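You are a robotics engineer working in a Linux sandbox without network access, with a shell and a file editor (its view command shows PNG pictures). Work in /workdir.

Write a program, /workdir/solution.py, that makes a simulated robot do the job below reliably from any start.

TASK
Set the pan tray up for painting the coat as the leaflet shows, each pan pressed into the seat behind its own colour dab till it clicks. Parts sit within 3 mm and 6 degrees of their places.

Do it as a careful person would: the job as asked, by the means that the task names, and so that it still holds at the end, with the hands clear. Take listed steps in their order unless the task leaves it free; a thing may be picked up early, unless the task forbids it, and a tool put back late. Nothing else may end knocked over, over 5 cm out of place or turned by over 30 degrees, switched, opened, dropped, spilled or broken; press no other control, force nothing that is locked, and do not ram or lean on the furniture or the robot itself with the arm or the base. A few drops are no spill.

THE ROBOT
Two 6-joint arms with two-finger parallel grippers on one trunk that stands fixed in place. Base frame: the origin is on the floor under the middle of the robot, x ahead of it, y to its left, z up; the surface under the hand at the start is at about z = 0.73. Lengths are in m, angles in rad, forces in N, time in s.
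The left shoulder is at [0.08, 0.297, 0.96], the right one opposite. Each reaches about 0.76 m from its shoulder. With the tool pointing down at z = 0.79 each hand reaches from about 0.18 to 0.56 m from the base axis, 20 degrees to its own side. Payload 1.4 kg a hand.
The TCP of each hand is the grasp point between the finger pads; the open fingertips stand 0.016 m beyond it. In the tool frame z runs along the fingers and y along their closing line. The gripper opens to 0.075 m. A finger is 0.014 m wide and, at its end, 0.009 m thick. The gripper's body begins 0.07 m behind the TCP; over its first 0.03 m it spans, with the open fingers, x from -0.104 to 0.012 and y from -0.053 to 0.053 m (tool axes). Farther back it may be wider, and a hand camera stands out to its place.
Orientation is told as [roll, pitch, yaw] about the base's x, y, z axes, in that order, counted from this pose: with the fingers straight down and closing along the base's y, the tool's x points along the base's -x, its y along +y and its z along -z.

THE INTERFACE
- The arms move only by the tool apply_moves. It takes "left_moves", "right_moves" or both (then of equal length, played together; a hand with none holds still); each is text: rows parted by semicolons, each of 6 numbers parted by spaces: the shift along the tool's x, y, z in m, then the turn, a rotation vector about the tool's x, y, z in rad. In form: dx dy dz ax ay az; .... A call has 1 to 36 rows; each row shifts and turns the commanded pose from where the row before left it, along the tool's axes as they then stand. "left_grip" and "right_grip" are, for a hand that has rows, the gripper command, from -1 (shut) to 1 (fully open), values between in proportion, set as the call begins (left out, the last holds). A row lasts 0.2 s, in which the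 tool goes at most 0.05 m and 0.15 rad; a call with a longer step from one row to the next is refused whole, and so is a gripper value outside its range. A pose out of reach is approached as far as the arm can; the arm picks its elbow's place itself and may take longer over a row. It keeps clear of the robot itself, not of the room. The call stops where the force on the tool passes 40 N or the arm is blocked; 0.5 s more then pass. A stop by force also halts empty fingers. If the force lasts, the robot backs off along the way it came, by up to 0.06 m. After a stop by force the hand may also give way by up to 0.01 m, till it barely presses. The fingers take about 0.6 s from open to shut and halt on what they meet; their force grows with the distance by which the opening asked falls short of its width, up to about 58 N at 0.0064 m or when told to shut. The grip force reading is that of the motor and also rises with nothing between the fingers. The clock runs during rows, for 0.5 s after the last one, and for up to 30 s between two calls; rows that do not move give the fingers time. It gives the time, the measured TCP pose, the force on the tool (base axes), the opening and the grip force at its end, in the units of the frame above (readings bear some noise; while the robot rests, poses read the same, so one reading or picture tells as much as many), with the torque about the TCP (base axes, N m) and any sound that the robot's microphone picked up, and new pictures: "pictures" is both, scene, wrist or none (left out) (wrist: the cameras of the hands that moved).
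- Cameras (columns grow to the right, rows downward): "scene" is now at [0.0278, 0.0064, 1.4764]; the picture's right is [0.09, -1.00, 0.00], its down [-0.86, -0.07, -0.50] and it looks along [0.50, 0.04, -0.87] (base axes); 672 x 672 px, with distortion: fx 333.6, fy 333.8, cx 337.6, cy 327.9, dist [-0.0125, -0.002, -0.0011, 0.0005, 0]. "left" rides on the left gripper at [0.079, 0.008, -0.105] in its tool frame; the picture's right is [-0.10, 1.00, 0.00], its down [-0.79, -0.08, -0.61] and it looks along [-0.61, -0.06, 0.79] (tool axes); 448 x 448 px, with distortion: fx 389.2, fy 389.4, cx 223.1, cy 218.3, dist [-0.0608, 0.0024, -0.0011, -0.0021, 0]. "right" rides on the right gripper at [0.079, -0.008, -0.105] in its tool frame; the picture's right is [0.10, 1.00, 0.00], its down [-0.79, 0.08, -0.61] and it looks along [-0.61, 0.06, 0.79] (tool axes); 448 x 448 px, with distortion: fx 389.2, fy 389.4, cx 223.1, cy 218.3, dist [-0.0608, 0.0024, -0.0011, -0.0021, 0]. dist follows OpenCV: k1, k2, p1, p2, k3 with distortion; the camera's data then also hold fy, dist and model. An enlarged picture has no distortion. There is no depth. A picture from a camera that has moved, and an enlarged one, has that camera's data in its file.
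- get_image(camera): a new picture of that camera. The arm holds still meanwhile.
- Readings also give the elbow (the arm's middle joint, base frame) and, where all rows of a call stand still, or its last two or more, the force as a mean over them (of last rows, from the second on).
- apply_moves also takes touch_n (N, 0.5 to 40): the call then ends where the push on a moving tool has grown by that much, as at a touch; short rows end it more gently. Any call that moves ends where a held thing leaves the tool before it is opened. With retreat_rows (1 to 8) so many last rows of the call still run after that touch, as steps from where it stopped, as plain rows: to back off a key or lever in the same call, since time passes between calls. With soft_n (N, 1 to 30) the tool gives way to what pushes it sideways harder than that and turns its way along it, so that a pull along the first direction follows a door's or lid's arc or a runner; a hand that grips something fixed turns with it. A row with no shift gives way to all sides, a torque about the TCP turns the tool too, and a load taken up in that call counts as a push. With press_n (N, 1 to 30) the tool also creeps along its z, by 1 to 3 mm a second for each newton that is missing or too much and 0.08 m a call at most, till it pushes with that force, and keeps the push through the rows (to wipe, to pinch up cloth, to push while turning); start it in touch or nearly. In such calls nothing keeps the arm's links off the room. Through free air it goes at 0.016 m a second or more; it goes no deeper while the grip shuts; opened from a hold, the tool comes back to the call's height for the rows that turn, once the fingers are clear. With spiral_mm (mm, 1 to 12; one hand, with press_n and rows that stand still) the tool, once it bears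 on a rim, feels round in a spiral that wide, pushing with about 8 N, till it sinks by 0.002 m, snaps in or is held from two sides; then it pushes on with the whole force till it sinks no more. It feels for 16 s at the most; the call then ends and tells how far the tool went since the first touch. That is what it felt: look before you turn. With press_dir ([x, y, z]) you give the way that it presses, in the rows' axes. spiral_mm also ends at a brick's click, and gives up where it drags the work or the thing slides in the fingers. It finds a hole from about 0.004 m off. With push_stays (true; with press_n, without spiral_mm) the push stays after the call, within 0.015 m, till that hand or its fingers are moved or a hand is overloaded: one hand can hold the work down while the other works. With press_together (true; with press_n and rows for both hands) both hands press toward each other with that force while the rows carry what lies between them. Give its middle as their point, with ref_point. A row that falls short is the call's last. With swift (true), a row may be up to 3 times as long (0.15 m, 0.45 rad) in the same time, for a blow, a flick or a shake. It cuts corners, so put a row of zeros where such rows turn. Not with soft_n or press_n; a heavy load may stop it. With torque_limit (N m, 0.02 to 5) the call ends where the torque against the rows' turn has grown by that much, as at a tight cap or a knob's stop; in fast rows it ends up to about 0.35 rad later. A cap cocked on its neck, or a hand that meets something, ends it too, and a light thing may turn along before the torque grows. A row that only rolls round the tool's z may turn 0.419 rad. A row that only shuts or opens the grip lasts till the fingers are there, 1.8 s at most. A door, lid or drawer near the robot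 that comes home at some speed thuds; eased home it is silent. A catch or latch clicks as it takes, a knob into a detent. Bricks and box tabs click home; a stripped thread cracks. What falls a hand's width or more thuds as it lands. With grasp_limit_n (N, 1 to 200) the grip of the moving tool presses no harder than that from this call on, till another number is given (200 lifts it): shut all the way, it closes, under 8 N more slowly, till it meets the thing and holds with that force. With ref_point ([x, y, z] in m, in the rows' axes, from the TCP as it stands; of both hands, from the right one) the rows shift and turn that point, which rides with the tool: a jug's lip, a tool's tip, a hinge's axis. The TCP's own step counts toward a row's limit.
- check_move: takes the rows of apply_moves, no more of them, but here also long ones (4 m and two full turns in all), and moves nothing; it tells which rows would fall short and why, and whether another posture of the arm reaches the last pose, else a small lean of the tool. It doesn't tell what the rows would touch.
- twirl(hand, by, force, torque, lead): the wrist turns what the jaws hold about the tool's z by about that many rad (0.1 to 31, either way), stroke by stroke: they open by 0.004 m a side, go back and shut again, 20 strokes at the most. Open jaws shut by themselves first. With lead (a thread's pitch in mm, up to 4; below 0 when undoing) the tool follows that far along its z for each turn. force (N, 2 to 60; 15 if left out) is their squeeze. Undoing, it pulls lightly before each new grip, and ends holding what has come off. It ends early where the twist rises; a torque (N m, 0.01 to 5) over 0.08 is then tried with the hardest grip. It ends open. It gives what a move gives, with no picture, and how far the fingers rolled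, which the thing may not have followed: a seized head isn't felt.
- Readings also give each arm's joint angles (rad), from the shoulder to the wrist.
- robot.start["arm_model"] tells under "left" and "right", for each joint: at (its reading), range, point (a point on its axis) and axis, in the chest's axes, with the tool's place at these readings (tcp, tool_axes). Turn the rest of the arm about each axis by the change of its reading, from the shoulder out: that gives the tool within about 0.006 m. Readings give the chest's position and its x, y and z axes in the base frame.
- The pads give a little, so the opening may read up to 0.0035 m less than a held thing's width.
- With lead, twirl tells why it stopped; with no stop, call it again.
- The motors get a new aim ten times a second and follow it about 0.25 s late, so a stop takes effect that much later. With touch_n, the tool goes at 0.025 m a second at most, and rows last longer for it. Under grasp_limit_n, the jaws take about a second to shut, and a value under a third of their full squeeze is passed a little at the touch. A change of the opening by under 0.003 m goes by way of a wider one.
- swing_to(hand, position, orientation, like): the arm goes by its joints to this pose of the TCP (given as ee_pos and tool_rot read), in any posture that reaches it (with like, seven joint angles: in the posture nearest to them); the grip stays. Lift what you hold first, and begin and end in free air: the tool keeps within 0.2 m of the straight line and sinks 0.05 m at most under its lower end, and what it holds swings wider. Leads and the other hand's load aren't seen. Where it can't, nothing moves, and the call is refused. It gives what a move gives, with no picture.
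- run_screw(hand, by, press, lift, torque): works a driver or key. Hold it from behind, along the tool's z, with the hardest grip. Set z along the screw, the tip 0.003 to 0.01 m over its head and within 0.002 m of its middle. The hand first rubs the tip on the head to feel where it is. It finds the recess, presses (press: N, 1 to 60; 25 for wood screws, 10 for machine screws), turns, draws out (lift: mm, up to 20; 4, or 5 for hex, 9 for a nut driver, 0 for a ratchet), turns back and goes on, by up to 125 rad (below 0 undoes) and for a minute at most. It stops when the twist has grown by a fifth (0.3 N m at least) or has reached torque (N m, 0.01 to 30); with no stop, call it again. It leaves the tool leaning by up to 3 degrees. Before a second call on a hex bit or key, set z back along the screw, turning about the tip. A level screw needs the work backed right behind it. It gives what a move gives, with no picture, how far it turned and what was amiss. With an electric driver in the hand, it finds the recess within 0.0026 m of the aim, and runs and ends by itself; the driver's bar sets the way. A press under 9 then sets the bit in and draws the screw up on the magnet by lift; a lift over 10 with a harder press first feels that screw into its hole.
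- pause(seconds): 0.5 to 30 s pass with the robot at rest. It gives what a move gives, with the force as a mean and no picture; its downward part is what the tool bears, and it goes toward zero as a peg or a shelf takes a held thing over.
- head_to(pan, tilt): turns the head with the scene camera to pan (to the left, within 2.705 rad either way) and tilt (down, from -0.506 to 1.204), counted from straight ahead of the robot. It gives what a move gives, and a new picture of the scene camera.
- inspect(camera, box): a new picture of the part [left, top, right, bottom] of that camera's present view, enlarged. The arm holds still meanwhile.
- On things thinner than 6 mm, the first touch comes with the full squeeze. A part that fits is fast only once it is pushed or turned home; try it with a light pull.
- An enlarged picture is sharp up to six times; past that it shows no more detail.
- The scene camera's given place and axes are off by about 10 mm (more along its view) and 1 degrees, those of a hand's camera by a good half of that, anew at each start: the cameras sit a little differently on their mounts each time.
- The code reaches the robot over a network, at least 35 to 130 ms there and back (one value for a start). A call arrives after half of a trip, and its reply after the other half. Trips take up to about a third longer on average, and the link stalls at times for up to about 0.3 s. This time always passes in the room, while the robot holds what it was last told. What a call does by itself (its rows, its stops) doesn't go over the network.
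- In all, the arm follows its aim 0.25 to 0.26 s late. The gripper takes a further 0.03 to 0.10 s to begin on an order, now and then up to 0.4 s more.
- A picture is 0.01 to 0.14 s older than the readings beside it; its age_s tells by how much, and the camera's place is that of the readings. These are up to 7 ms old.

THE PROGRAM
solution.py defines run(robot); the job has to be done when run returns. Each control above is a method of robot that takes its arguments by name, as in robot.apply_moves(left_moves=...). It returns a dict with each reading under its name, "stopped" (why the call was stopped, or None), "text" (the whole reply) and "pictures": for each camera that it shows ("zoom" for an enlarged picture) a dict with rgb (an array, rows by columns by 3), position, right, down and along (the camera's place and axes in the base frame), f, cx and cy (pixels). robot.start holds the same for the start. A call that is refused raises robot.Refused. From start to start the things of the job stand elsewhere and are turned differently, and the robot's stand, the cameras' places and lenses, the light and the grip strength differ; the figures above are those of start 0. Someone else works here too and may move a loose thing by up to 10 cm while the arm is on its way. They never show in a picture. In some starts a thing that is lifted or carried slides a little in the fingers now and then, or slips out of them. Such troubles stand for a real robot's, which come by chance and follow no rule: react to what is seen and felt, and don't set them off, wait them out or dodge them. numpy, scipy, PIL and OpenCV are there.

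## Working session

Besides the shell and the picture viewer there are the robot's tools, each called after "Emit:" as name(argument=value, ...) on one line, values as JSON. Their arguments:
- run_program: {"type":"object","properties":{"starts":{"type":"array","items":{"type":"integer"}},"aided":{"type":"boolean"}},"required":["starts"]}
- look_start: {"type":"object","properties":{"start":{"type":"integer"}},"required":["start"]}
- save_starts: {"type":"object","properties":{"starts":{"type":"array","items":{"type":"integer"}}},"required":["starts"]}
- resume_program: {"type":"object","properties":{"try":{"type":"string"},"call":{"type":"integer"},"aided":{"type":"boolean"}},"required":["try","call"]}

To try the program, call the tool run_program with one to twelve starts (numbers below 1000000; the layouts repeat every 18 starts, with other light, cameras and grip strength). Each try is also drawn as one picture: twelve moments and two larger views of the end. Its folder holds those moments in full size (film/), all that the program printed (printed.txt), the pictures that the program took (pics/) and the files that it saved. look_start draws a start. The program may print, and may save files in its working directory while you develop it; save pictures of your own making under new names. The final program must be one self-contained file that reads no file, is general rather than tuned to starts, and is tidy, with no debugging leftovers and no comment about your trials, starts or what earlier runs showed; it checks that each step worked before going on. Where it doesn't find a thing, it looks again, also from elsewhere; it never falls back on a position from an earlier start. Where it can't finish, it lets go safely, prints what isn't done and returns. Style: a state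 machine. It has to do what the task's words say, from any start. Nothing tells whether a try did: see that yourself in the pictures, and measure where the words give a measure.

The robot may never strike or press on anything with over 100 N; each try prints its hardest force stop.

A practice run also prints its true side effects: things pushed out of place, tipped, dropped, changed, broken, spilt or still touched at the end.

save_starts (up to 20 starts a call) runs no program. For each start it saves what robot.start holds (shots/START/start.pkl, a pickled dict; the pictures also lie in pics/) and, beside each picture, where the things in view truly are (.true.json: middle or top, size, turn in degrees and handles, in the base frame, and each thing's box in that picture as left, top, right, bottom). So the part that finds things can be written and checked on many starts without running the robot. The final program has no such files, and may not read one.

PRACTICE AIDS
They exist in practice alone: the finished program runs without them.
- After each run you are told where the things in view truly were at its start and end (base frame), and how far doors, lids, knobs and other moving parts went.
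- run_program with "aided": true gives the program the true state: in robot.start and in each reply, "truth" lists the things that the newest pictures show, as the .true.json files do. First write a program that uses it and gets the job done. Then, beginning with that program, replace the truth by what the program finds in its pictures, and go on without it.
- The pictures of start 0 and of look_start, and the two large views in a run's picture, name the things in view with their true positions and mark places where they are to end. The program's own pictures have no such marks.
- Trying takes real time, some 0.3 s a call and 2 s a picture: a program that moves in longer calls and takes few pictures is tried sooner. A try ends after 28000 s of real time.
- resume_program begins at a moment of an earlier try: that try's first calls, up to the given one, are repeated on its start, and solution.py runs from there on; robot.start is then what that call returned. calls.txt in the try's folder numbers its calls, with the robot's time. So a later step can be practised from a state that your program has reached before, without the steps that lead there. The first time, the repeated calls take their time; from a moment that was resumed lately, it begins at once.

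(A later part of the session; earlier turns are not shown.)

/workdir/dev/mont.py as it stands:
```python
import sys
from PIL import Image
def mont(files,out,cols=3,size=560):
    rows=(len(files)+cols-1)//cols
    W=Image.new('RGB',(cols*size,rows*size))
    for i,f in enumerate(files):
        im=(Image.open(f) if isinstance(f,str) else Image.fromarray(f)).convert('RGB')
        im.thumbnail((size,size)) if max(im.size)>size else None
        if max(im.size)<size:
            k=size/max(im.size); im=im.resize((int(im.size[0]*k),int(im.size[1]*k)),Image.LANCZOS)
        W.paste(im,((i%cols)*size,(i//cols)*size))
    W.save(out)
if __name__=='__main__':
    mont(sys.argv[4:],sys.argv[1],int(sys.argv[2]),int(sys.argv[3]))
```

```bash
cd /workdir; cat src/p7*.py; cat dev/hook.py dev/x1.py dev/xbase.py dev/mv.py dev/lib.py; ls runs
```

```text
# ----------------------------------------------------------------------------- the state machine

HEAD_AIMS = [(0.0, 1.05), (-0.15, 0.95), (0.15, 1.15)]
TRIES = 8                                   # mishaps with one part before it is given up


class Job:
    """Each state does one step, checks it, and gives the next state."""

    def __init__(self, robot):
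        self.robot = robot
        self.arms = [Arm(robot, "left"), Arm(robot, "right")]
        self.world = self.part = self.leg = self.arm = None
        self.mend = pose()                  # takes the scene camera's told pose to its true one
        self.grip = None                    # the pose of the held part in the tool frame
        self.scene = None

    def run(self):
        state = self.start
        while state:
            try:
                state = state()
            except (Trouble, self.robot.Refused) as trouble:
                print(f"{self.part.name if self.part else 'start'}: {trouble}")
                state = self.recover if state != self.recover else self.finish

    # States.

    def start(self):
        """Swings the arms out of the way, and finds the tray, the leaflet and the colour dabs."""
        for arm in self.arms:
            arm.follow([arm.rest])
        for pan, down in HEAD_AIMS:
            self.scene = View(self.robot.head_to(pan=pan, tilt=down)["pictures"]["scene"])
            rough = find_tray(self.scene)
            if rough is None:
                continue
            views = [self.zoom(rough, (0, 160), 270), self.zoom(rough, (30, -290), 270)]
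            seen = refine_tray(views, rough)
            if seen is None:
                continue
            tray = pose((*seen[:2, 3], MAT_TOP), Z * gap(pose(), seen)[5])
            self.mend = tray @ inv(seen)
            for view in views + [self.scene]:
                view.camera = self.mend @ view.told
                take_light(view, tray)
            self.world = World(tray, find_leaflet(views, tray), read_dabs(views[0], tray))
            self.world.search(views)
            return self.calibrate
        print("The tray was not found.")
        return self.finish

    def survey(self):
        """Looks over the table again with the arms out of the way."""
        self.park()
        self.world.search([self.zoom(self.world.tray, (0, 160), 270), self.zoom(self.world.tray, (30, -290), 270)])
        return self.choose

    def choose(self):
        """Takes the leaflet's next step, and plans how to carry its part."""
        self.part = next((part for part in self.world.parts if not part.home and part.tries < TRIES), None)
        if self.part is None:
            return self.finish
        if self.part.T is None:
            self.part.tries += 1
            return self.survey
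        self.leg = plan_leg(self.world, self.arms, self.part)
        if self.leg is None:
            self.part.tries += 3
            raise Trouble("no hand can get hold of it")
        self.arm = self.leg.arm
        self.park(but=self.arm)
        return self.approach

    def calibrate(self):
        """Measures an arm's camera mount against its fingers, and the arm against the tray."""
        arm = self.arm = next(arm for arm in self.arms[::-1] if not arm.fixes)
        self.park(but=arm)
        x, y, _ = self.world.tray[:3, 3]
        self.travel(pose((min(x - 50, 440), y + 20 * arm.side, MAT_TOP + 90), DOWN), OPEN)
        view = arm.see()
        arm.mount = find_mount(view, arm.mount, arm.width)
        view.camera = arm.tool @ arm.mount
        self.take_bearing(view, reach=50)
        return self.choose if all(arm.fixes for arm in self.arms) else self.calibrate

    def approach(self):
        """Brings the hand over the part and finds the part there."""
        arm, part, leg = self.arm, self.part, self.leg
        tool = leg.start @ leg.hold
        self.travel(raised(tool, 38), leg.opening)
        self.spot(wide=True)
        return self.grasp

    def grasp(self):
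        arm, part, leg = self.arm, self.part, self.leg
        aim = likest(part.shape, part.T, leg.start) @ leg.hold
        tips = apply(aim, np.array([(7, 0, 16), (-7, 0, 16)]))[:, 2].min()
        arm.steer(raised(aim, apply(part.T, part.bulk)[:, 2].max() + 5 - tips), 2, 4)
        self.spot(wide=False)
        start = likest(part.shape, part.T, leg.start)
        arm.steer(start @ leg.hold, 1.5, 0.8, stride=6)
        planned = inv(leg.hold)
        self.grip = moved(planned, gap(planned, inv(arm.tool) @ start) * (1, 0, 1, 0, 1, 0))
        arm.grip(0)
        if abs(arm.width - leg.width + 1.5) > 4:
            raise Trouble("the fingers did not close on it")
        part.T = None
        return self.carry

    def carry(self):
        arm, part, leg = self.arm, self.part, self.leg
        arm.follow([raised(arm.tool, 15)], stride=6)
        self.feel(arm.see())
        self.travel(leg.end @ inv(self.grip))
        return self.line_up if leg.last else self.set_down

    def line_up(self):
        """Steers the part to just over its seat, by pictures that show both."""
        arm, part, leg = self.arm, self.part, self.leg
        for look in range(5):
            view = arm.see()
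            self.feel(view)
            self.take_bearing(view, reach=0 if look else 20)
            over = raised(leg.end, part.depth + 4)
            miss = gap(arm.tool @ self.grip, over)
            if look and norm(miss[:2]) < 0.9 and abs(miss[2]) < 3 and norm(miss[3:]) < 1.5:
                break
            arm.steer(over @ inv(self.grip), 0.6, 2.5)
        return self.press

    def press(self):
        arm, part = self.arm, self.part
        reply = arm.push(10, spiral_mm=3)
        self.feel(arm.see())
        return self.release

    def set_down(self):
        arm, part, leg = self.arm, self.part, self.leg
        arm.steer(raised(leg.end, 6) @ inv(self.grip), 3, 3)
        arm.push(3)
        part.relays += 1
        return self.release

    def release(self):
        arm, part, leg = self.arm, self.part, self.leg
        part.T, self.grip = arm.tool @ self.grip, None
        arm.grip(leg.width + 2 * RELEASE_PLAY)
        arm.follow([raised(arm.tool, 30)], stride=6)
        return self.check

    def check(self):
        arm, part, leg = self.arm, self.part, self.leg
        view = arm.see()
        if leg.last:
            self.take_bearing(view)
        view.hide(self.things(but=part) + [(self.world.tray, RIMS)])
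        part.T, support, _ = fit([view], part.shape, part.T, (3, 3, 3, 4, 4, 4), reaches=(8, 5, 3, 2, 1.5))
        part.home = leg.last
        return self.choose

    def recover(self):
        return self.finish

    def finish(self):
        self.park()

    # Helpers.

    def zoom(self, tray, spot, size):
        """An enlarged picture of the scene camera round a spot given in the tray's frame."""
        middle = self.scene.project(apply(tray, np.array([(*spot, 0.0)])))[0].clip(size / 2, self.scene.size - size / 2)
        box = [int(edge) for edge in np.r_[middle - size / 2, middle + size / 2]]
        view = View(self.robot.inspect(camera="scene", box=box)["pictures"]["zoom"])
        view.camera = self.mend @ view.told
        return view

    def park(self, but=None):
        for arm in self.arms:
            if arm is not but and norm(arm.tool[:3, 3] - arm.rest[:3, 3]) > 40:
                arm.follow(arm.route(arm.rest, self.world.obstacles(), hand_cloud(arm.opening), 18))

    def travel(self, goal, opening=None):
        """Takes the hand, and what it holds, to a pose or as near over it as is safe."""
        arm = self.arm
        if self.grip is None:
            cloud, margin = np.r_[hand_cloud(arm.opening), hand_cloud(opening)], 18
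        else:
            cloud, margin = np.r_[hand_cloud(arm.width), np.insert(apply(self.grip, self.part.bulk), 3, 0, axis=1)], 12
        arm.follow(arm.route(goal, self.world.obstacles(), cloud, margin), opening=opening)

    def things(self, but=None):
        """The hand and the parts, as (pose, shape)."""
        arm = self.arm
        found = [(arm.tool, hand_shape(arm.width))]
        found += [(part.T, part.shape) for part in self.world.parts if part.T is not None and part is not but]
        if self.grip is not None and self.part is not but:
            found.append((arm.tool @ self.grip, self.part.shape))
        return found

    def take_bearing(self, view, reach=0):
        """Learns from the tray in a picture where the hand truly is."""
        arm, world = self.arm, self.world
        view.hide(self.things())
        if reach:
            T, support, spread = locate(view, TRAY, world.tray, (15, 15, 10, 3, 3, 3), reach)
            T, support, spread = fit([view], TRAY, T, (10, 10, 8, 3, 3, 3), reaches=(8, 5, 3, 2, 1.5, 1.5))
        else:
            T, support, spread = fit([view], TRAY, world.tray, (3, 3, 3, 1, 1, 1))
        if support < 0.55:
            raise Trouble("the hand's camera does not make out the tray")
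        arm.learn(world.tray @ inv(T) @ arm.tool)
        view.camera = arm.tool @ arm.mount

    def spot(self, wide):
        """Finds the part under the hand, and learns from it where the hand truly is."""
        arm, part = self.arm, self.part
        view = arm.see()
        view.hide(self.things(but=part))
        if wide:
            seen, support, _ = locate(view, part.shape, part.T, (10, 10, 6, 3, 3, 6), 28)
        else:
            seen, support, _ = fit([view], part.shape, part.T, (2, 2, 2, 1, 1, 2))
        if support < 0.5:
            part.T = None
            raise Trouble("it is not where it was")
        true = levelled(part.shape, seen) if tilt(seen) < 8 else seen.copy()
        true[:2, 3] = part.T[:2, 3]
        part.T = raised(true, self.world.rise(part, true))
        arm.learn(part.T @ inv(seen) @ arm.tool)

    def feel(self, view):
        """Measures how the held part sits in the fingers."""
        arm = self.arm
        if arm.width < self.leg.width - 5:
            raise Trouble("it has slipped from the fingers")
        view.hide(self.things(but=self.part))
        seen, support, _ = fit([view], self.part.shape, arm.tool @ self.grip, (0.7, 0.7, 0.7, 1, 1, 1))
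        self.grip = inv(arm.tool) @ seen


def run(robot):
    Job(robot).run()


# ======================= development hook =======================
import pickle, time, traceback, os
np.set_printoptions(suppress=True, linewidth=200, precision=2)
LOG = []; TRACE = []; JOB = [None]; PIC = [0]; T0 = time.time()
def say(*a):
    TRACE.append(f"[{len(LOG)} t{next((l[2]['time_s'] for l in LOG[::-1] if 'time_s' in l[2]),0)}] " + ' '.join(str(x) for x in a))
class Proxy:
    def __init__(s, robot): s._r = robot; s.start = robot.start; s.Refused = robot.Refused
    def __getattr__(s, name):
        def call(**k):
            r = getattr(s._r, name)(**k)
            light = dict(r); light['pictures'] = {c: {a: b for a, b in p.items() if a != 'rgb'} for c, p in r.get('pictures', {}).items()}
            LOG.append((name, k, light))
            if r.get('pictures'): PIC[0] = len(LOG)
            extra = [l for l in r.get('text', '').split('\n') if l.strip() and not any(l.startswith(p) for p in ('time_s', 'left', 'right', 'chest', 'head pan', 'stopped'))]
            if name == 'apply_moves' and (r.get('stopped') or 'press_n' in k or 'touch_n' in k or 'heard' in r.get('text', '') or any('short' in l for l in extra)):
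                arm = 'left' if 'left_moves' in k else 'right'
                say('  MOVE', {a: b for a, b in k.items() if 'moves' not in a and a != 'press_dir'}, 'F', r[arm + '_contact_force'], 'w', r[arm + '_width'], (r.get('stopped') or '')[:110], ' | '.join(extra)[:400])
            return r
        return call
def overlay(view, items, name):
    k = 2; im = cv2.resize(np.uint8(255 * (view.rgb / 255.) ** 0.7), None, fx=k, fy=k, interpolation=cv2.INTER_CUBIC)
    cols = [(255, 0, 0), (0, 200, 0), (0, 120, 255), (255, 0, 255), (255, 160, 0)]
    for j, (shape, T) in enumerate(items):
        for u, w in view.outline(shape, T)[1]:
            cv2.circle(im, (int(((u + .5) * k - .5) * 16), int(((w + .5) * k - .5) * 16)), 18, cols[j % 5], -1, cv2.LINE_AA, 4)
    cv2.imwrite(f'ov_{PIC[0]:04d}_{name}.jpg', im[..., ::-1], [cv2.IMWRITE_JPEG_QUALITY, 85])
LASTFIT = []; _fit = fit
def fit(views, shape, *a, **k):
    r = _fit(views, shape, *a, **k); LASTFIT.append((views[0], shape, r)); return r
SNAP = []
def snap(job, name):
    w = job.world
    SNAP.append(dict(name=name, call=len(LOG), pic=PIC[0], grip=job.grip, part=w.parts.index(job.part) if job.part else None,
                     arm=job.arm.name if job.arm else None, tool=job.arm.tool if job.arm else None, mount=job.arm.mount if job.arm else None,
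                     width=job.arm.width if job.arm else None, Ts=[p.T for p in w.parts] if w else None, homes=[p.home for p in w.parts] if w else None,
                     leg=None if job.leg is None else {k: v for k, v in vars(job.leg).items() if k != 'arm'}))
def wrap(name):
    f = getattr(Job, name)
    def g(job, *a, **k):
        LASTFIT.clear(); before = job.grip; tb = job.arm.tool if job.arm else None; snap(job, 'in ' + name)
        try:
            return f(job, *a, **k)
        finally:
            try: report(job, name, before, tb)
            except Exception: say('report failed', traceback.format_exc()[-300:])
            snap(job, name)
    setattr(Job, name, g)
def report(job, name, before, tb):
    arm, part, leg = job.arm, job.part, job.leg
    best = lambda shape: max((x for x in LASTFIT if x[1] is shape), key=lambda x: x[2][1], default=None)
    if name in ('start', 'survey') and job.world:
        say(name, 'tray', job.world.tray[:2, 3], 'missing', [p.name for p in job.world.parts if p.T is None])
        for j, v in enumerate({id(x[0]): x[0] for x in LASTFIT if x[0] is not job.scene}.values()):
            overlay(v, [(p.shape, p.T) for p in job.world.parts if p.T is not None] + [(TRAY, job.world.tray), (LEAFLET, job.world.leaflet)], f'{name}{j}')
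    elif name == 'choose' and part and leg and part.T is not None:
        a, b = leg.start @ leg.hold, leg.end @ leg.hold
        say(f"== {part.name} at {part.T[:3,3].round(0)} tilt {tilt(part.T):.0f}: {leg.arm.name} c{leg.cost:.1f} w{leg.width:.0f}/{leg.opening:.0f} lean {180-tilt(a):.0f} slack {slack(posture(leg.arm.side,a)):.0f},{slack(posture(leg.arm.side,b)):.0f}", '' if leg.last else f'via {leg.end[:3,3].round(0)}')
    elif name == 'take_bearing':
        b = [x for x in LASTFIT if x[1] is TRAY][-1]
        say('  bearing', f'{b[2][1]:.2f}', 'd', gap(tb, arm.tool), 'err', arm.error(arm.read).round(1), '' if job.grip is None else f'off {part.off_goal(arm.tool @ job.grip)}')
        overlay(b[0], [(TRAY, job.world.tray)], 'tray')
    elif name == 'spot':
        b = best(part.shape)
        say('  spot', f'{b[2][1]:.2f}', 'sd', b[2][2], 'd', gap(tb, arm.tool).round(1), 'err', arm.error(arm.read).round(1))
        overlay(b[0], [(part.shape, b[2][0])], 'spot')
    elif name == 'feel' and LASTFIT:
        b = best(part.shape)
        say('  feel', f'{b[2][1]:.2f}', 'w', round(arm.width, 1), 'sd', b[2][2], 'grip-plan', gap(inv(leg.hold), job.grip) if job.grip is not None else None)
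        overlay(b[0], [(part.shape, b[2][0])], 'feel')
    elif name == 'check':
        b = best(part.shape)
        if b and part.T is not None:
            say('  check', f'{b[2][1]:.2f}', 'off', part.off_goal(part.T), 'home', part.home); overlay(b[0], [(part.shape, part.T)], 'check')
    elif name == 'calibrate':
        say('  mount', arm.mount[:3, 3] - CAMERA * (1, arm.side, 1))
    elif name == 'press' and job.grip is not None:
        say('  pressed: off', part.off_goal(arm.tool @ job.grip))
    else:
        say(' ', name)
for _n in ('start', 'survey', 'seek', 'choose', 'take_bearing', 'spot', 'feel', 'check', 'calibrate', 'press', 'recover', 'finish', 'review'):
    if hasattr(Job, _n): wrap(_n)
_print = print
def print(*a): say('PRINT', *a); _print(f'[{len(LOG)}]', *a)
def run(robot):
    job = Job(Proxy(robot))
    try:
        if 'prepare' in globals(): prepare(job)
        job.run()
    except Exception:
        print(traceback.format_exc())
    finally:
        open('trace.txt', 'w').write('\n'.join(TRACE))
        w = job.world
        pickle.dump(dict(log=LOG, snap=SNAP, tray=w and w.tray, leaflet=w and w.leaflet, tones=w and [p.tone for p in w.parts], mend=job.mend), open('log.pkl', 'wb'))
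        _print('real', round(time.time() - T0), 'calls', len(LOG), 'sim', LOG[-1][2].get('time_s'))
def prepare(job):
    f=Job.choose
    def g(j):
        for i,p in enumerate(j.world.parts):
            if i not in (0,1,3,5,11,12,13,14): p.tries=99
        return f(j)
    Job.choose=g
def bare(px,name):
    arm=Arm.__new__(Arm);arm.robot=px;arm.name=name;arm.side=1 if name=='left' else -1;arm.fixes=[];arm.opening=0;arm.note(px.start);return arm
def wrows(arm,steps):
    out=[];R=arm.read[:3,:3]
    for d,n in steps:
        d=np.r_[d,np.zeros(6-len(d))]
        out+=[' '.join(f'{v:.6f}' for v in np.r_[R.T@d[:3]/1000/n,np.radians(R.T@d[3:])/n])]*n
    return out
def show(arm,tag):
    r=arm.reply;_print(tag,r['time_s'],arm.read[:3,3],Rotation.from_matrix(arm.read[:3,:3]@DOWN).as_rotvec(degrees=True).round(1),'F',r[arm.name+'_contact_force'],'w',round(arm.width,1),r['stopped'],[l for l in r['text'].split('\n') if l.strip() and not l.startswith(('time_s','left','right','chest','head pan'))])
def down(arm): return [float(v) for v in -arm.read[2,:3]]
from lib import *
def rd(r,arm):
    return pose(1000*np.array(r[arm+'_ee_pos']),Rotation.from_euler('xyz',r[arm+'_tool_rot']).as_matrix()@DOWN)
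def moves(run,a,b):
    L=load(run)['log'];last={}
    for i,(n,k,r) in enumerate(L,1):
        if 'left_ee_pos' not in r: continue
        if n=='apply_moves':
            arm='left' if 'left_moves' in k else 'right'
            if a<=i<=b:
                T=last[arm];rows=k[arm+'_moves'].split(';')
                for row in rows:
                    v=np.array(row.split(),float);T=T@pose(v[:3]*1000,np.degrees(v[3:]))
                print(i,r['time_s'],len(rows),'cmd',gap(last[arm],T),'got',gap(last[arm],rd(r,arm)),'F',r[arm+'_contact_force'],{a:b for a,b in k.items() if 'moves' not in a and 'dir' not in a})
        for arm in ('left','right'): last[arm]=rd(r,arm)
if __name__=='__main__': moves(sys.argv[1],int(sys.argv[2]),int(sys.argv[3]))
import glob,pickle,json,sys,time
for _f in sorted(glob.glob('/workdir/src/p[0-9]*.py')): exec(compile(open(_f).read(),_f,'exec'))
sys.path.insert(0,'/workdir/dev')
from mont import mont
np.set_printoptions(suppress=True,linewidth=200,precision=2)
def load(run): return pickle.load(open(glob.glob(f'/workdir/runs/{run}/log.pkl')[0],'rb'))
def draw(view,items,k=2,gamma=0.7,crop=None):
    im=cv2.resize(np.uint8(255*(view.rgb/255.)**gamma),None,fx=k,fy=k,interpolation=cv2.INTER_CUBIC)
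    cols=[(255,0,0),(0,200,0),(0,120,255),(255,0,255),(255,160,0)]
    for j,(shape,T) in enumerate(items):
        for u,w in view.outline(shape,T)[1]:
            cv2.circle(im,(int(((u+.5)*k-.5)*16),int(((w+.5)*k-.5)*16)),18,cols[j%5],-1,cv2.LINE_AA,4)
    if crop is not None:
        u,w=(np.array(crop[:2])*k).astype(int);r=int(crop[2]*k)
        im=cv2.copyMakeBorder(im,r,r,r,r,0)[max(w,0):max(w,0)+2*r,max(u,0):max(u,0)+2*r]
    return im
def ortho(view,T,ext,res=0.1,grid=5,gamma=0.6):
    "picture rectified onto the plane z=0 of pose T"
    A,B=np.meshgrid(np.arange(ext[0],ext[1],res),np.arange(ext[2],ext[3],res))
    im=view.sample(view.project(apply(T,np.stack([A,B,0*A],-1).reshape(-1,3))).reshape(*A.shape,2),view.rgb)
    im=np.uint8(255*(im/255.)**gamma).copy();o=im.copy()
    for x in np.arange(np.ceil(ext[0]/grid)*grid,ext[1],grid): cv2.line(o,(int(round((x-ext[0])/res)),0),(int(round((x-ext[0])/res)),9999),(255,0,0) if x==0 else (0,200,255),1)
    for x in np.arange(np.ceil(ext[2]/grid)*grid,ext[3],grid): cv2.line(o,(0,int(round((x-ext[2])/res))),(9999,int(round((x-ext[2])/res))),(255,0,0) if x==0 else (0,200,255),1)
    return cv2.addWeighted(im,.55,o,.45,0)
def stack(ims,out):
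    w=max(i.shape[1] for i in ims)
    cv2.imwrite(out,np.vstack([cv2.copyMakeBorder(i,0,4,0,w-i.shape[1],0) for i in ims])[...,::-1])
def runview(run,call,camera=None,D=None):
    D=D or load(run);r=D['log'][call-1][2];name=list(r['pictures'])[0];p=dict(r['pictures'][name])
    k=sum(len(l[2]['pictures']) for l in D['log'][:call-1])
    f=sorted((f for f in glob.glob(f'/workdir/runs/{run}/pics/*.png') if '/000_' not in f),key=lambda f:int(f.split('/')[-1].split('_')[0]))[k];p['rgb']=cv2.imread(f)[...,::-1].copy()
    return View(p,camera)
002_start0
003_start0
004_start0
004_start1
004_start2
004_start3
004_start4
004_start5
004_start6
004_start7
004_start8
005_start10
005_start11
005_start12
005_start13
005_start14
005_start15
005_start16
005_start17
005_start9
006_start0
007_start12
008_start0
009_start0
010_start0
011_start0
012_start0
013_start0
```

View /workdir/start0/pics/000_scene.png

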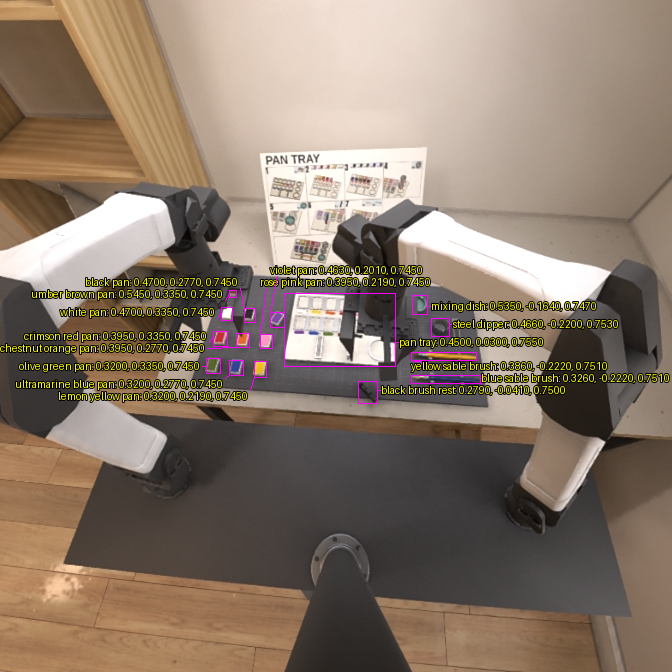

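```bash
cd /workdir; ls runs/008_start0 runs/013_start0; cat runs/008_start0/trace.txt | cut -c1-260; cd dev; python3 mv.py 008_start0 1 80 | cut -c1-220
```

```text
runs/008_start0:
calls.txt
film
film.png
log.pkl
ov_0005_start0.jpg
ov_0005_start1.jpg
ov_0007_tray.jpg
ov_0010_tray.jpg
ov_0012_spot.jpg
ov_0017_spot.jpg
ov_0024_feel.jpg
ov_0026_feel.jpg
ov_0026_tray.jpg
ov_0031_feel.jpg
ov_0031_tray.jpg
ov_0036_feel.jpg
ov_0036_tray.jpg
ov_0041_feel.jpg
ov_0041_tray.jpg
ov_0046_feel.jpg
ov_0046_tray.jpg
ov_0051_feel.jpg
ov_0051_tray.jpg
ov_0056_feel.jpg
ov_0056_tray.jpg
ov_0062_feel.jpg
ov_0065_check.jpg
ov_0065_tray.jpg
ov_0067_spot.jpg
ov_0070_spot.jpg
ov_0077_feel.jpg
ov_0079_feel.jpg
ov_0079_tray.jpg
pics
printed.txt
solution.py
trace.txt

runs/013_start0:
calls.txt
film
film.png
log.pkl
ov_0005_start0.jpg
ov_0005_start1.jpg
ov_0007_tray.jpg
ov_0010_tray.jpg
ov_0012_spot.jpg
ov_0015_spot.jpg
ov_0019_feel.jpg
ov_0022_feel.jpg
ov_0022_tray.jpg
ov_0027_feel.jpg
ov_0027_tray.jpg
ov_0031_feel.jpg
ov_0031_tray.jpg
ov_0033_feel.jpg
ov_0036_tray.jpg
pics
printed.txt
solution.py
trace.txt
[5 t0] start tray [456.28  32.17] missing []
[7 t0]   bearing 0.92 d [ 7.1  -4.93 -2.19  0.81  2.65 -1.62] err [14.6 -8.6 -4.4  0.8  2.6 -1.6] 
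[7 t0]   mount [ 6.3  -4.64 -2.11]
[10 t0]   bearing 0.94 d [ 5.9  -0.95 -1.39 -1.17 -1.26  1.98] err [ 2.1  3.9 -0.6 -1.2 -1.3  2. ] 
[10 t0]   mount [-0.95  2.12  1.39]
[10 t0] == pan 1 of the back row at [472. 336. 745.] tilt 0: left c3.6 w24/38 lean 10 slack 56,38 
[12 t0]   spot 0.81 sd [0.4  0.06 0.54 0.51 0.53 0.26] d [-1.8  0.4  1.6  0.9  0.2 -0. ] err [ 0.8  1.7  1.  -0.3 -1.1  2. ]
[17 t0]   spot 0.76 sd [0.37 0.05 0.39 0.42 0.4  0.24] d [ 0.   0.5  0.4 -0.5  0.5 -0. ] err [ 2.4  3.7  1.2 -0.8 -0.6  2. ]
[24 t0]   feel 0.71 w 22.4 sd [0.54 0.24 0.53 0.77 0.43 0.9 ] grip-plan [-1.05 -0.3  -2.01 -0.17 -0.38 -0.82]
[26 t0]   feel 0.83 w 22.4 sd [0.51 0.24 0.49 0.78 0.38 0.87] grip-plan [-1.27 -0.29 -2.05 -0.32  0.75 -0.82]
[26 t0]   bearing 0.94 d [-0.7   2.15  0.78 -0.25  0.02 -0.23] err [ 1.5  6.7  0.5 -1.4 -1.1  1.8] off [ -1.03  -0.11 -23.73   0.37  -0.58   0.53]
[31 t0]   feel 0.86 w 22.4 sd [0.51 0.27 0.49 0.89 0.38 0.93] grip-plan [-0.83 -0.28 -2.59 -0.04  1.16 -0.76]
[31 t0]   bearing 0.82 d [ 0.3   0.51 -0.34 -0.25  0.41 -0.01] err [ 3.   8.   0.  -1.6 -0.7  1.8] off [ 0.87 -1.12 -4.25  0.28 -0.77  0.11]
[36 t0]   feel 0.80 w 22.4 sd [0.62 0.3  0.57 0.95 0.42 1.06] grip-plan [-1.41 -0.46 -1.82  0.22  0.8  -0.46]
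[36 t0]   bearing 0.88 d [ 0.49 -0.34 -1.1   0.25 -1.03  0.22] err [ 0.4  6.9 -0.9 -1.4 -1.8  2. ] off [-1.68  0.67 -4.42 -0.33  1.42 -0.06]
[41 t0]   feel 0.89 w 22.4 sd [0.45 0.21 0.46 0.74 0.4  0.8 ] grip-plan [-2.07 -0.27 -2.06 -0.42 -1.62 -0.71]
[41 t0]   bearing 0.90 d [-1.05 -0.61  0.78 -0.02  0.55 -0.22] err [ 1.   6.3 -0.2 -1.4 -1.2  1.7] off [ 1.24  0.5  -4.86 -0.52  1.62 -0.08]
[46 t0]   feel 0.79 w 22.4 sd [0.48 0.25 0.51 0.86 0.43 0.9 ] grip-plan [-2.15 -0.31 -1.93 -0.4  -1.62 -0.82]
[46 t0]   bearing 0.94 d [ 0.15  0.38  0.02  0.15 -0.03 -0.01] err [ 1.   6.2 -0.2 -1.2 -1.2  1.7] off [ 0.48 -0.89 -3.33  0.09 -0.29  0.16]
[51 t0]   feel 0.72 w 22.4 sd [0.52 0.25 0.53 0.83 0.46 0.94] grip-plan [-1.78 -0.31 -2.37 -0.34 -1.34 -0.79]
[51 t0]   bearing 0.94 d [-0.06  0.13  0.13  0.01  0.01  0.11] err [ 1.   6.4 -0.1 -1.2 -1.2  1.8] off [ 2.02 -1.38 -4.37  0.07 -0.4   0.01]
[56 t0]   feel 0.72 w 22.4 sd [0.51 0.26 0.51 0.85 0.45 0.93] grip-plan [-1.3  -0.18 -3.02 -0.04 -1.04 -0.62]
[56 t0]   bearing 0.91 d [ 0.79  0.34 -0.38  0.   -0.35  0.15] err [ 0.7  6.7 -0.4 -1.2 -1.6  2. ] off [-1.96 -0.27 -7.87  0.18  0.33  0.05]
[61 t103.8]   MOVE {'press_n': 12} F [-1.4, 0.8, 7.4] w 0.0224 None left joints allow a turn about the tool's z of: [2.443, -1.745] | heard: snap
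[62 t0]   feel 0.88 w 22.4 sd [0.44 0.2  0.46 0.74 0.36 0.73] grip-plan [-0.17 -0.34 -3.5  -0.38  1.28 -1.02]
[62 t0]   pressed: off [ 1.2  -0.05  0.48 -0.31 -2.16 -0.38]
[65 t0]   bearing 0.90 d [-0.31  0.    0.28  0.28  0.19  0.05] err [ 1.   5.9 -0.1 -0.9 -1.4  2. ] 
[65 t0]   check 0.00 off [ 1.2  -0.05  0.48 -0.31 -2.16 -0.38] home True
[65 t0] == pan 2 of the back row at [324. 219. 745.] tilt 0: left c4.3 w34/48 lean 10 slack 39,26 
[67 t0]   spot 0.90 sd [0.11 0.34 0.49 0.54 0.93 0.52] d [-0.2 -4.1  0.2  1.  -0.3 -0. ] err [ 1.  -2.8  0.4  0.1 -1.2  2. ]
[70 t0]   spot 0.71 sd [0.08 0.36 0.38 0.44 0.6  0.46] d [ 0.   0.6 -0.2 -0.6  0.  -0. ] err [ 1.1 -0.5  0.3 -0.5 -1.2  2. ]
[77 t0]   feel 0.80 w 32.6 sd [0.2  0.57 0.58 0.52 1.41 1.29] grip-plan [-2.68 -0.04  2.65 -0.42 -1.65 -0.34]
[79 t0]   feel 0.79 w 32.6 sd [0.26 0.55 0.61 0.53 1.82 1.58] grip-plan [-3.6   0.    4.52 -0.69 -5.15 -0.13]
[79 t0]   bearing 0.85 d [ 0.23  1.94 -0.87 -0.1   0.44  0.09] err [ 3.1  6.1 -0.6 -1.  -0.7  2.1] off [ -3.16  -0.62 -21.36   3.88   0.48   0.1 ]
[83 t133.7] PRINT pan 2 of the back row: the left arm does not reach its aim
[83 t133.7]   recover
[84 t139.8]   finishTraceback (most recent call last):
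  File "/workdir/dev/mv.py", line 16, in <module>
    if __name__=='__main__': moves(sys.argv[1],int(sys.argv[2]),int(sys.argv[3]))
                             ~~~~~^^^^^^^^^^^^^^^^^^^^^^^^^^^^^^^^^^^^^^^^^^^^^^^
  File "/workdir/dev/mv.py", line 11, in moves
    T=last[arm];rows=k[arm+'_moves'].split(';')
      ~~~~^^^^^
KeyError: 'left'
```

```bash
cd /workdir; cat dev/x2.py dev/x3.py; for r in 010 011 012 013; do echo == $r; cat runs/${r}_start0/printed.txt | cut -c1-220; done
```

```text
def run(robot):
    px=Proxy(robot);arm=Arm(px,'left');other=Arm(px,'right');other.follow([other.rest])
    rng=np.random.default_rng(1);res={}
    def rowsof(steps):
        "steps: list of (world shift+turn, rows)"
        out=[];R=arm.read[:3,:3]
        for d,n in steps:
            out+=[' '.join(f'{v:.6f}' for v in np.r_[R.T@d[:3]/1000/n,np.radians(R.T@d[3:])/n])]*n
        return out
    zero=np.zeros(6)
    for pname,P in (('far',pose((518,138,810),pose(turn=Y*-10)[:3,:3]@DOWN)),):
        arm.follow([P]);
        for strat in ('quick','slow','approach','approach2','dither'):
            for trial in range(4):
                T=moved(P,np.r_[rng.uniform(-3,3,3),rng.uniform(-.7,.7,3)]);errs=[]
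                for it in range(4):
                    d=gap(arm.read,T)
                    if strat=='quick': steps=[(d,1),(zero,1)]
                    if strat=='slow': steps=[(d,6),(zero,2)]
                    if strat=='approach':
                        a=np.array([0,6,12,0,0,0.]);steps=[(d+a,2),(-a,4),(zero,1)]
                    if strat=='approach2':
                        a=np.array([0,6,12,1.,1,1]);steps=[(d+a,2),(-a*.7,2),(-a*.3,4),(zero,1)]
                    if strat=='dither':
                        a=np.array([0,5,6,0,0,0.]);steps=[(d+a,2),(-1.7*a,2),(1.15*a,2),(-.7*a,2),(.25*a,2),(zero,1)]
                    arm.order(rowsof(steps));errs.append(gap(T,arm.read))
                say(pname,strat,' | '.join(str(e[:3].round(1)) for e in errs),errs[-1][3:].round(1))
        for k in range(3):
            a=arm.read;arm.order([STILL]*5);say('still',gap(a,arm.read))
        for ax in range(3):
            out=[]
            for s in [1]*8+[-1]*8:
                a=arm.read;d=zero.copy();d[ax]=s*0.7;arm.order(rowsof([(d,1),(zero,1)]));out.append(gap(a,arm.read)[:3].round(1))
            say('steps',ax,np.array(out).T)
    open('trace.txt','w').write('\n'.join(TRACE));pickle.dump(dict(log=LOG),open('log.pkl','wb'))
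def run(robot):
    px=Proxy(robot);arm=bare(px,'left');show(arm,'start');P=arm.read.copy();P[:2,3]=(513.9,138.6)
    for off in ((3.5,0),(0,-3),(-2.5,0),(0,-2),(1.8,0),(0,-1.2),(1,0)):
        T=pose((*off,2))@P
        for k in range(5):
            arm.follow([T],10)
            if norm(gap(arm.read,T)[:2])<0.4:break
        show(arm,f'offset {off}')
        arm.order(wrows(arm,[((0,0,-22),11)]),touch_n=9);show(arm,'   touch')
        if 'snap' in arm.reply['text']:break
        arm.order(wrows(arm,[((0,0,6),2)]))
== 010
start 101.2 [513.5 138.3 775.4] [ 1.3 -7.4 -2.2] F [0.9, -1.0, -0.8] w 22.5 None []
offset 102.3 [514.3 137.3 776.5] [ 1.2 -7.4 -2.2] F [-2.0, 1.2, -0.3] w 22.5 None []
spiral 105.2 [513.7 138.3 772.5] [ 1.3 -7.4 -2.1] F [1.1, -0.7, -3.3] w 22.5 stopped in row 2 (left hand): it sank and bears again, or is held from two sides; the commanded pose is now the measured one ['the left tool we
still 106.5 [513.8 138.3 772.1] [ 1.5 -7.4 -2.1] F [1.0, -0.3, 0.3] w 22.5 None []
open 107.8 [513.9 138.6 772.1] [ 1.3 -7.4 -2.1] F [0.1, 0.4, 0.1] w 27.5 None []
up4 108.8 [513.2 138.6 772.5] [ 1.5 -7.1 -2.1] F [0.3, -0.4, 0.6] w 27.5 None []
up4 109.9 [512.8 138.8 774.7] [ 1.5 -7.  -2.1] F [2.6, -0.6, -1.5] w 27.5 None []
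up4 111.0 [511.6 139.  776.8] [ 1.6 -6.7 -2.1] F [-0.2, -0.7, -0.6] w 27.5 None []
up4 112.1 [512.9 138.8 781.1] [ 1.6 -6.9 -2.1] F [0.0, 1.3, -0.8] w 27.5 None []
up4 113.1 [512.3 139.3 784.6] [ 1.6 -6.7 -2.1] F [-6.0, 2.2, 0.0] w 27.5 None []
up4 114.2 [513.5 138.8 790.1] [ 1.5 -7.  -2.1] F [3.2, -1.7, -1.4] w 27.5 None []
up4 115.3 [512.3 139.1 793.1] [ 1.6 -6.8 -2.1] F [0.0, 0.5, -1.2] w 27.5 None []
== 011
start 101.2 [513.5 138.3 775.4] [ 1.3 -7.4 -2.2] F [0.9, -1.0, -0.8] w 22.5 None []
offset (3.5, 0) 103.3 [517.7 138.4 779. ] [ 1.2 -7.5 -2. ] F [1.7, -0.7, 0.1] w 22.5 None []
   touch 106.1 [516.6 139.6 776.4] [ 1.2 -7.4 -1.9] F [-7.0, 3.4, 1.2] w 22.5 stopped in row 10 (left hand): the force on the tool changed by as much as was asked; the commanded pose now lies on the row's line, as far al
offset (0, -3) 112.4 [513.3 135.7 777.3] [ 1.2 -7.5 -2.2] F [-0.9, -0.2, -0.1] w 22.5 None []
   touch 114.0 [513.5 135.  776.6] [ 1.2 -7.6 -2.2] F [0.3, 0.3, 0.1] w 22.5 stopped in row 5 (left hand): the force on the tool changed by as much as was asked; the commanded pose now lies on the row's line, as far alon
offset (-2.5, 0) 120.4 [512.4 139.  778.5] [ 1.2 -7.5 -2.1] F [6.1, -2.2, -1.0] w 22.5 None []
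   touch 123.4 [511.  139.6 775.9] [ 1.3 -7.5 -2.1] F [1.5, -0.2, 0.6] w 22.5 stopped in row 11 (left hand): the force on the tool changed by as much as was asked; the commanded pose now lies on the row's line, as far al
offset (0, -2) 129.8 [513.7 136.8 776.3] [ 1.4 -7.3 -2.2] F [1.3, 0.1, 0.4] w 22.5 None []
   touch 132.9 [513.9 138.2 772.4] [ 1.7 -7.6 -2.2] F [0.1, 0.3, -0.8] w 22.5 stopped in row 11 (left hand): the force on the tool changed by as much as was asked; the commanded pose now lies on the row's line, as far al
== 012
Traceback (most recent call last):
  File "solution.py", line 287, in <module>
    TRAY_ON_MAT.frame((-10, 0, 0), 170, 350)
    ^^^^^^^^^^^
NameError: name 'TRAY_ON_MAT' is not defined. Did you mean: 'TRAY_ON_RIMS'?
== 013
[36] pan 1 of the back row: the hand's camera does not make out the tray
real 172 calls 37 sim 113.0
```

```bash
cd /workdir/dev; sed -i "s/if a<=i<=b:/if a<=i<=b and arm in last:/" mv.py; python3 mv.py 008_start0 10 84 | cut -c1-150; cat jt.py
```

```text
11 53.0 17 cmd [ 61.08 288.59 -29.42   1.92  -8.77  -1.84] got [ 62.3  290.7  -32.9    2.45  -7.97  -2.16] F [2.3, -0.1, -0.9] {'left_grip': np.float6
13 54.8 4 cmd [  0.46  -2.54 -27.17  -1.43  -0.95   1.15] got [  2.9   -1.6  -20.6   -1.08  -1.85   0.99] F [-0.2, -0.2, 0.5] {}
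14 55.9 2 cmd [-2.45 -0.94 -6.57 -0.35  0.9   0.14] got [-3.6  -1.   -8.2  -0.37  1.21  0.39] F [-5.8, -0.7, 1.4] {}
15 57.0 2 cmd [ 1.16  0.06  1.63  0.02 -0.31 -0.25] got [ 2.2  -1.2   1.4   0.22 -0.29 -0.25] F [4.4, 1.0, -1.6] {}
16 58.0 2 cmd [-1.05  1.26  0.23 -0.2  -0.02  0.  ] got [-1.    1.2  -0.9  -0.4   0.07  0.05] F [1.1, 0.1, 0.5] {}
18 59.5 3 cmd [-0.01 -0.48 -8.26  0.68 -0.6  -0.01] got [ 0.3  -0.2  -6.8   0.49 -0.98 -0.15] F [-0.1, 0.9, -0.3] {}
19 60.6 2 cmd [-0.31 -0.28 -1.46  0.19  0.38  0.14] got [-1.1  -0.2  -1.   -0.11  0.29 -0.02] F [-1.4, 0.3, 0.6] {}
20 61.7 2 cmd [ 0.79 -0.08 -0.46  0.3   0.09  0.16] got [ 1.9   0.1  -0.4   0.4   0.22  0.52] F [-1.0, -0.2, 0.8] {}
21 62.7 2 cmd [-1.11 -0.18 -0.06 -0.1  -0.13 -0.37] got [-1.7   0.5  -2.1  -0.   -0.   -0.46] F [0.0, 0.8, 0.8] {}
22 63.8 1 cmd [0. 0. 0. 0. 0. 0.] got [0.  0.1 0.  0.  0.  0. ] F [0.6, -0.1, -0.2] {'left_grip': -1.0}
23 65.1 3 cmd [ 0.  0. 12.  0.  0.  0.] got [-2.3   0.    8.2  -0.1   0.46  0.1 ] F [5.1, 1.0, -2.7] {}
25 68.7 13 cmd [  51.87 -194.59   20.89    0.27    0.37   -1.16] got [  53.2  -196.5    27.2    -0.01   -0.17   -1.49] F [-0.9, 1.4, -0.2] {}
27 70.7 3 cmd [ -1.17  -0.3  -18.28   0.36  -0.61   0.51] got [ -1.     0.5  -18.     0.5   -0.25   0.6 ] F [-1.1, 0.4, 0.6] {}
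28 71.8 2 cmd [-0.17 -0.8  -0.28 -0.14 -0.36 -0.09] got [ 0.6  -0.4  -1.9   0.09 -0.52 -0.1 ] F [1.6, -0.7, 1.2] {}
29 72.8 2 cmd [-0.77 -0.4   1.62 -0.23  0.16  0.  ] got [ 0.   -0.1   0.1  -0.11  0.    0.1 ] F [1.8, 0.3, 0.9] {}
30 73.9 2 cmd [-0.77 -0.3   1.52 -0.12  0.16 -0.09] got [-1.3   0.3   0.2   0.12  0.11 -0.1 ] F [4.3, -1.5, -0.3] {}
32 75.3 2 cmd [ 0.69 -1.27  1.19  0.26 -0.78  0.09] got [-0.7  -0.4  -0.8  -0.   -0.11  0.  ] F [1.6, -1.0, 0.4] {}
33 76.4 2 cmd [ 1.39 -0.87  1.99  0.26 -0.66  0.09] got [-0.4  -1.3   0.   -0.01 -0.29 -0.11] F [0.2, 0.0, -1.5] {}
34 77.5 2 cmd [ 1.79  0.43  1.99  0.27 -0.38  0.2 ] got [ 2.1   0.5   2.5   0.55 -0.37  0.5 ] F [0.0, 1.0, 0.2] {}
35 78.6 2 cmd [-0.31 -0.07 -0.51 -0.28 -0.01 -0.3 ] got [-0.1  -0.4   0.1  -0.   -0.06 -0.11] F [1.4, -1.1, -1.0] {}
37 80.0 2 cmd [-1.31  0.91  1.3  -0.28  1.43 -0.02] got [-0.1   0.4   4.2  -0.31  0.64 -0.35] F [-0.8, 0.2, -0.4] {}
38 81.1 2 cmd [-1.21  0.51 -2.9   0.03  0.79  0.32] got [ 0.6  -0.4   0.2  -0.05  0.29  0.33] F [1.1, -0.1, 0.6] {}
39 82.1 2 cmd [-1.81  0.91 -3.1   0.08  0.5  -0.01] got [-2.5   1.2  -3.7   0.14  0.8  -0.04] F [-2.0, 0.3, 0.3] {}
40 83.2 2 cmd [ 0.69 -0.29  0.6  -0.07 -0.3   0.03] got [ 0.1  -0.3  -1.1  -0.12 -0.05 -0.02] F [3.7, -1.5, -0.4] {}
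42 84.6 2 cmd [ 1.65  0.78  0.84 -0.47  1.64 -0.03] got [ 2.1   0.8   2.9  -0.47  1.11  0.16] F [-2.0, 0.6, 0.8] {}
43 85.7 2 cmd [-0.45 -0.02 -2.06 -0.    0.53 -0.19] got [-0.1  -0.1  -2.6   0.25  0.57  0.03] F [-1.5, 0.2, -0.1] {}
44 86.8 2 cmd [-0.35  0.08  0.54 -0.25 -0.03 -0.22] got [-0.3  -0.2   0.2  -0.5   0.25 -0.46] F [-4.2, 2.2, -0.5] {}
45 87.9 2 cmd [-0.05  0.28  0.34  0.25 -0.28  0.25] got [-0.7   0.9  -1.7   0.06  0.05  0.01] F [0.2, -0.4, -0.6] {}
47 89.3 2 cmd [ 0.4  -0.95  2.13  0.08 -0.3   0.15] got [ 0.3  -0.6  -0.7  -0.07 -0.4   0.39] F [1.4, -0.5, -0.8] {}
48 90.4 2 cmd [ 0.1  -0.35  2.83  0.15  0.1  -0.25] got [-0.2  -0.1   3.8   0.3   0.33 -0.08] F [-0.6, 1.0, -1.1] {}
49 91.5 2 cmd [ 0.3  -0.25 -0.97 -0.14 -0.23 -0.17] got [ 0.3  -0.4  -0.5  -0.01 -0.23 -0.29] F [1.0, -1.2, -0.4] {}
50 92.6 2 cmd [-0.    0.15 -0.47 -0.14 -0.    0.12] got [-1.5   1.4  -2.1  -0.17  0.12  0.04] F [2.0, 0.6, -0.4] {}
52 94.1 2 cmd [ 1.92 -1.44  1.08  0.06 -0.4   0.  ] got [ 3.6  -2.5   5.3  -0.14 -0.74 -0.01] F [3.8, -2.2, -1.5] {}
53 95.1 2 cmd [-1.69  1.06 -4.22  0.2   0.34  0.02] got [-2.9   1.1  -5.3   0.13  0.45  0.07] F [0.5, 0.1, -0.8] {}
54 96.4 2 cmd [ 1.21 -0.04  1.08  0.07 -0.11 -0.06] got [ 1.9  -0.7   2.2   0.16 -0.24 -0.15] F [-9.4, 3.5, 0.4] {}
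55 97.5 2 cmd [-0.69  0.66 -1.12 -0.09  0.12  0.09] got [ 0.9   0.4   1.   -0.01 -0.17  0.11] F [1.3, -0.6, 0.1] {}
57 98.9 2 cmd [-1.86 -0.29 -2.31  0.19  0.32  0.05] got [-2.6   0.9  -3.    0.13  0.45  0.07] F [0.5, -0.2, 0.5] {}
58 100.0 2 cmd [ 0.74 -1.19  0.69  0.06 -0.13 -0.02] got [ 0.4  -0.8   0.5  -0.11  0.   -0.01] F [-1.6, 1.4, 0.6] {}
59 101.0 2 cmd [ 0.34 -0.39  0.19  0.17 -0.13 -0.01] got [ 1.7  -1.1   0.5   0.28 -0.18 -0.08] F [0.5, 0.2, 1.1] {}
60 102.1 2 cmd [-1.36  0.71 -0.31 -0.11  0.05  0.07] got [-1.8   0.6  -1.7   0.12  0.17  0.01] F [1.4, 0.8, 1.1] {}
61 103.8 5 cmd [0. 0. 0. 0. 0. 0.] got [ 0.4   0.3  -4.9  -0.18 -0.28 -0.02] F [-1.4, 0.8, 7.4] {'press_n': 12}
63 105.7 1 cmd [0. 0. 0. 0. 0. 0.] got [ 0.    0.2   0.8  -0.   -0.11  0.11] F [0.0, -0.3, 0.1] {'left_grip': np.float64(-0.264)}
64 107.6 6 cmd [ 0.    0.01 25.   -0.   -0.   -0.  ] got [-5.1   1.3   0.    0.21  0.91  0.02] F [0.2, -0.7, -0.1] {}
66 112.5 18 cmd [-189.21   79.93   28.88   -3.71    0.13  -89.33] got [-186.     78.     35.     -3.31   -0.2   -88.77] F [1.4, -1.0, -0.8] {'left_gri
68 114.5 5 cmd [ -3.16   6.02 -35.23  -1.08   0.77  -0.67] got [ -2.3    5.   -34.1   -0.79   0.36  -1.03] F [-0.4, 0.2, 1.0] {}
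69 115.5 2 cmd [-0.86  1.02 -1.13 -0.28  0.42  0.36] got [-0.9   1.1  -1.4  -0.51  0.3   0.01] F [-0.4, 0.6, 1.5] {}
71 117.1 3 cmd [ 0.04 -0.72 -8.51  0.79  0.1   0.53] got [-0.7  -1.   -9.    0.18  0.5   0.94] F [-0.4, 0.6, 1.1] {}
72 118.1 2 cmd [ 0.74  0.28  0.49  0.61 -0.4  -0.42] got [ 0.7   0.2  -0.3   0.45 -0.4  -0.45] F [0.3, -0.2, 0.3] {}
73 119.2 2 cmd [ 0.04  0.08  0.79  0.15 -0.    0.03] got [-0.1   0.4   0.1   0.17 -0.    0.  ] F [0.0, 0.3, -0.3] {}
74 120.3 2 cmd [ 0.14 -0.32  0.69 -0.02  0.    0.03] got [-0.1  -0.3   0.    0.   -0.   -0.11] F [0.0, -0.6, 0.0] {}
75 121.8 1 cmd [0. 0. 0. 0. 0. 0.] got [ 0.7  -0.3   0.4   0.23 -0.12  0.02] F [-0.6, 0.4, 0.5] {'left_grip': -1.0}
76 123.2 4 cmd [ 0.  0. 12.  0.  0.  0.] got [-3.    0.8   9.9   0.18  0.39 -0.06] F [-1.9, 1.5, 1.1] {}
78 127.9 18 cmd [ 202.21 -115.87   19.8     1.62   -0.01   -0.41] got [ 205.   -115.9    27.9     1.3    -0.6    -0.43] F [-1.8, 1.1, 0.2] {}
80 130.4 3 cmd [ -2.54  -2.11 -15.23   3.9    0.34   0.06] got [ -4.1   -2.4  -16.9    3.8    0.57  -0.13] F [-2.9, 1.0, -0.4] {}
81 131.4 2 cmd [ 1.56  0.29  1.67  0.1  -0.24  0.18] got [ 2.4  -0.6   1.4   0.11 -0.23  0.42] F [-2.3, 1.8, -0.1] {}
82 132.6 2 cmd [-0.84  0.89  0.27 -0.01 -0.   -0.24] got [-1.2   0.5  -2.    0.12  0.23 -0.13] F [6.9, -4.9, -0.5] {}
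83 133.7 2 cmd [ 0.36  0.39  2.27 -0.13 -0.23 -0.11] got [-1.1   2.   -2.2   0.06  0.23 -0.19] F [1.6, -0.8, -0.6] {}
84 139.8 26 cmd [-302.82  343.01  199.75    5.75    1.45   89.68] got [-301.7   342.2   198.9     5.22    1.31   89.45] F [0.4, 0.0, -0.6] {}
from mv import *
def joints(side,T):
    swing,out,up,pitch,yaw,roll=posture(side,T);st=np.hypot(out,up)
    bend=np.arccos(np.clip((st**2-264**2-252.24**2)/(2*264*252.24),-1,1))
    sh=np.arctan2(out,up)-np.arctan2(252.24*np.sin(bend),264+252.24*np.cos(bend));el=bend+0.2402
    return np.array([swing,sh,el,pitch-sh-el,yaw,roll])
def series(run,arm):
    L=load(run)['log'];side=1 if arm=='left' else -1;C=None;out=[]
    for i,(n,k,r) in enumerate(L,1):
        if n!='apply_moves' or arm+'_moves' not in k: continue
        if C is None: C=rd(r,arm);continue
        for row in k[arm+'_moves'].split(';'):
            v=np.array(row.split(),float);C=C@pose(v[:3]*1000,np.degrees(v[3:]))
        out.append((i,joints(side,C),joints(side,rd(r,arm)),gap(C,rd(r,arm)),np.array(r[arm+'_joint angles'])))
    return out
if __name__=='__main__':
    S=series(sys.argv[1],sys.argv[2]);a,b=int(sys.argv[3]),int(sys.argv[4])
    for k in range(1,len(S)):
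        i,c,m,g,_=S[k]
        if a<=i<=b: print(i,'dc',np.round((c-S[k-1][1])*1000,1),'dm',np.round((m-S[k-1][2])*1000,1),'m-c',np.round((m-c)*1000,1),g[:3].round(1))
```

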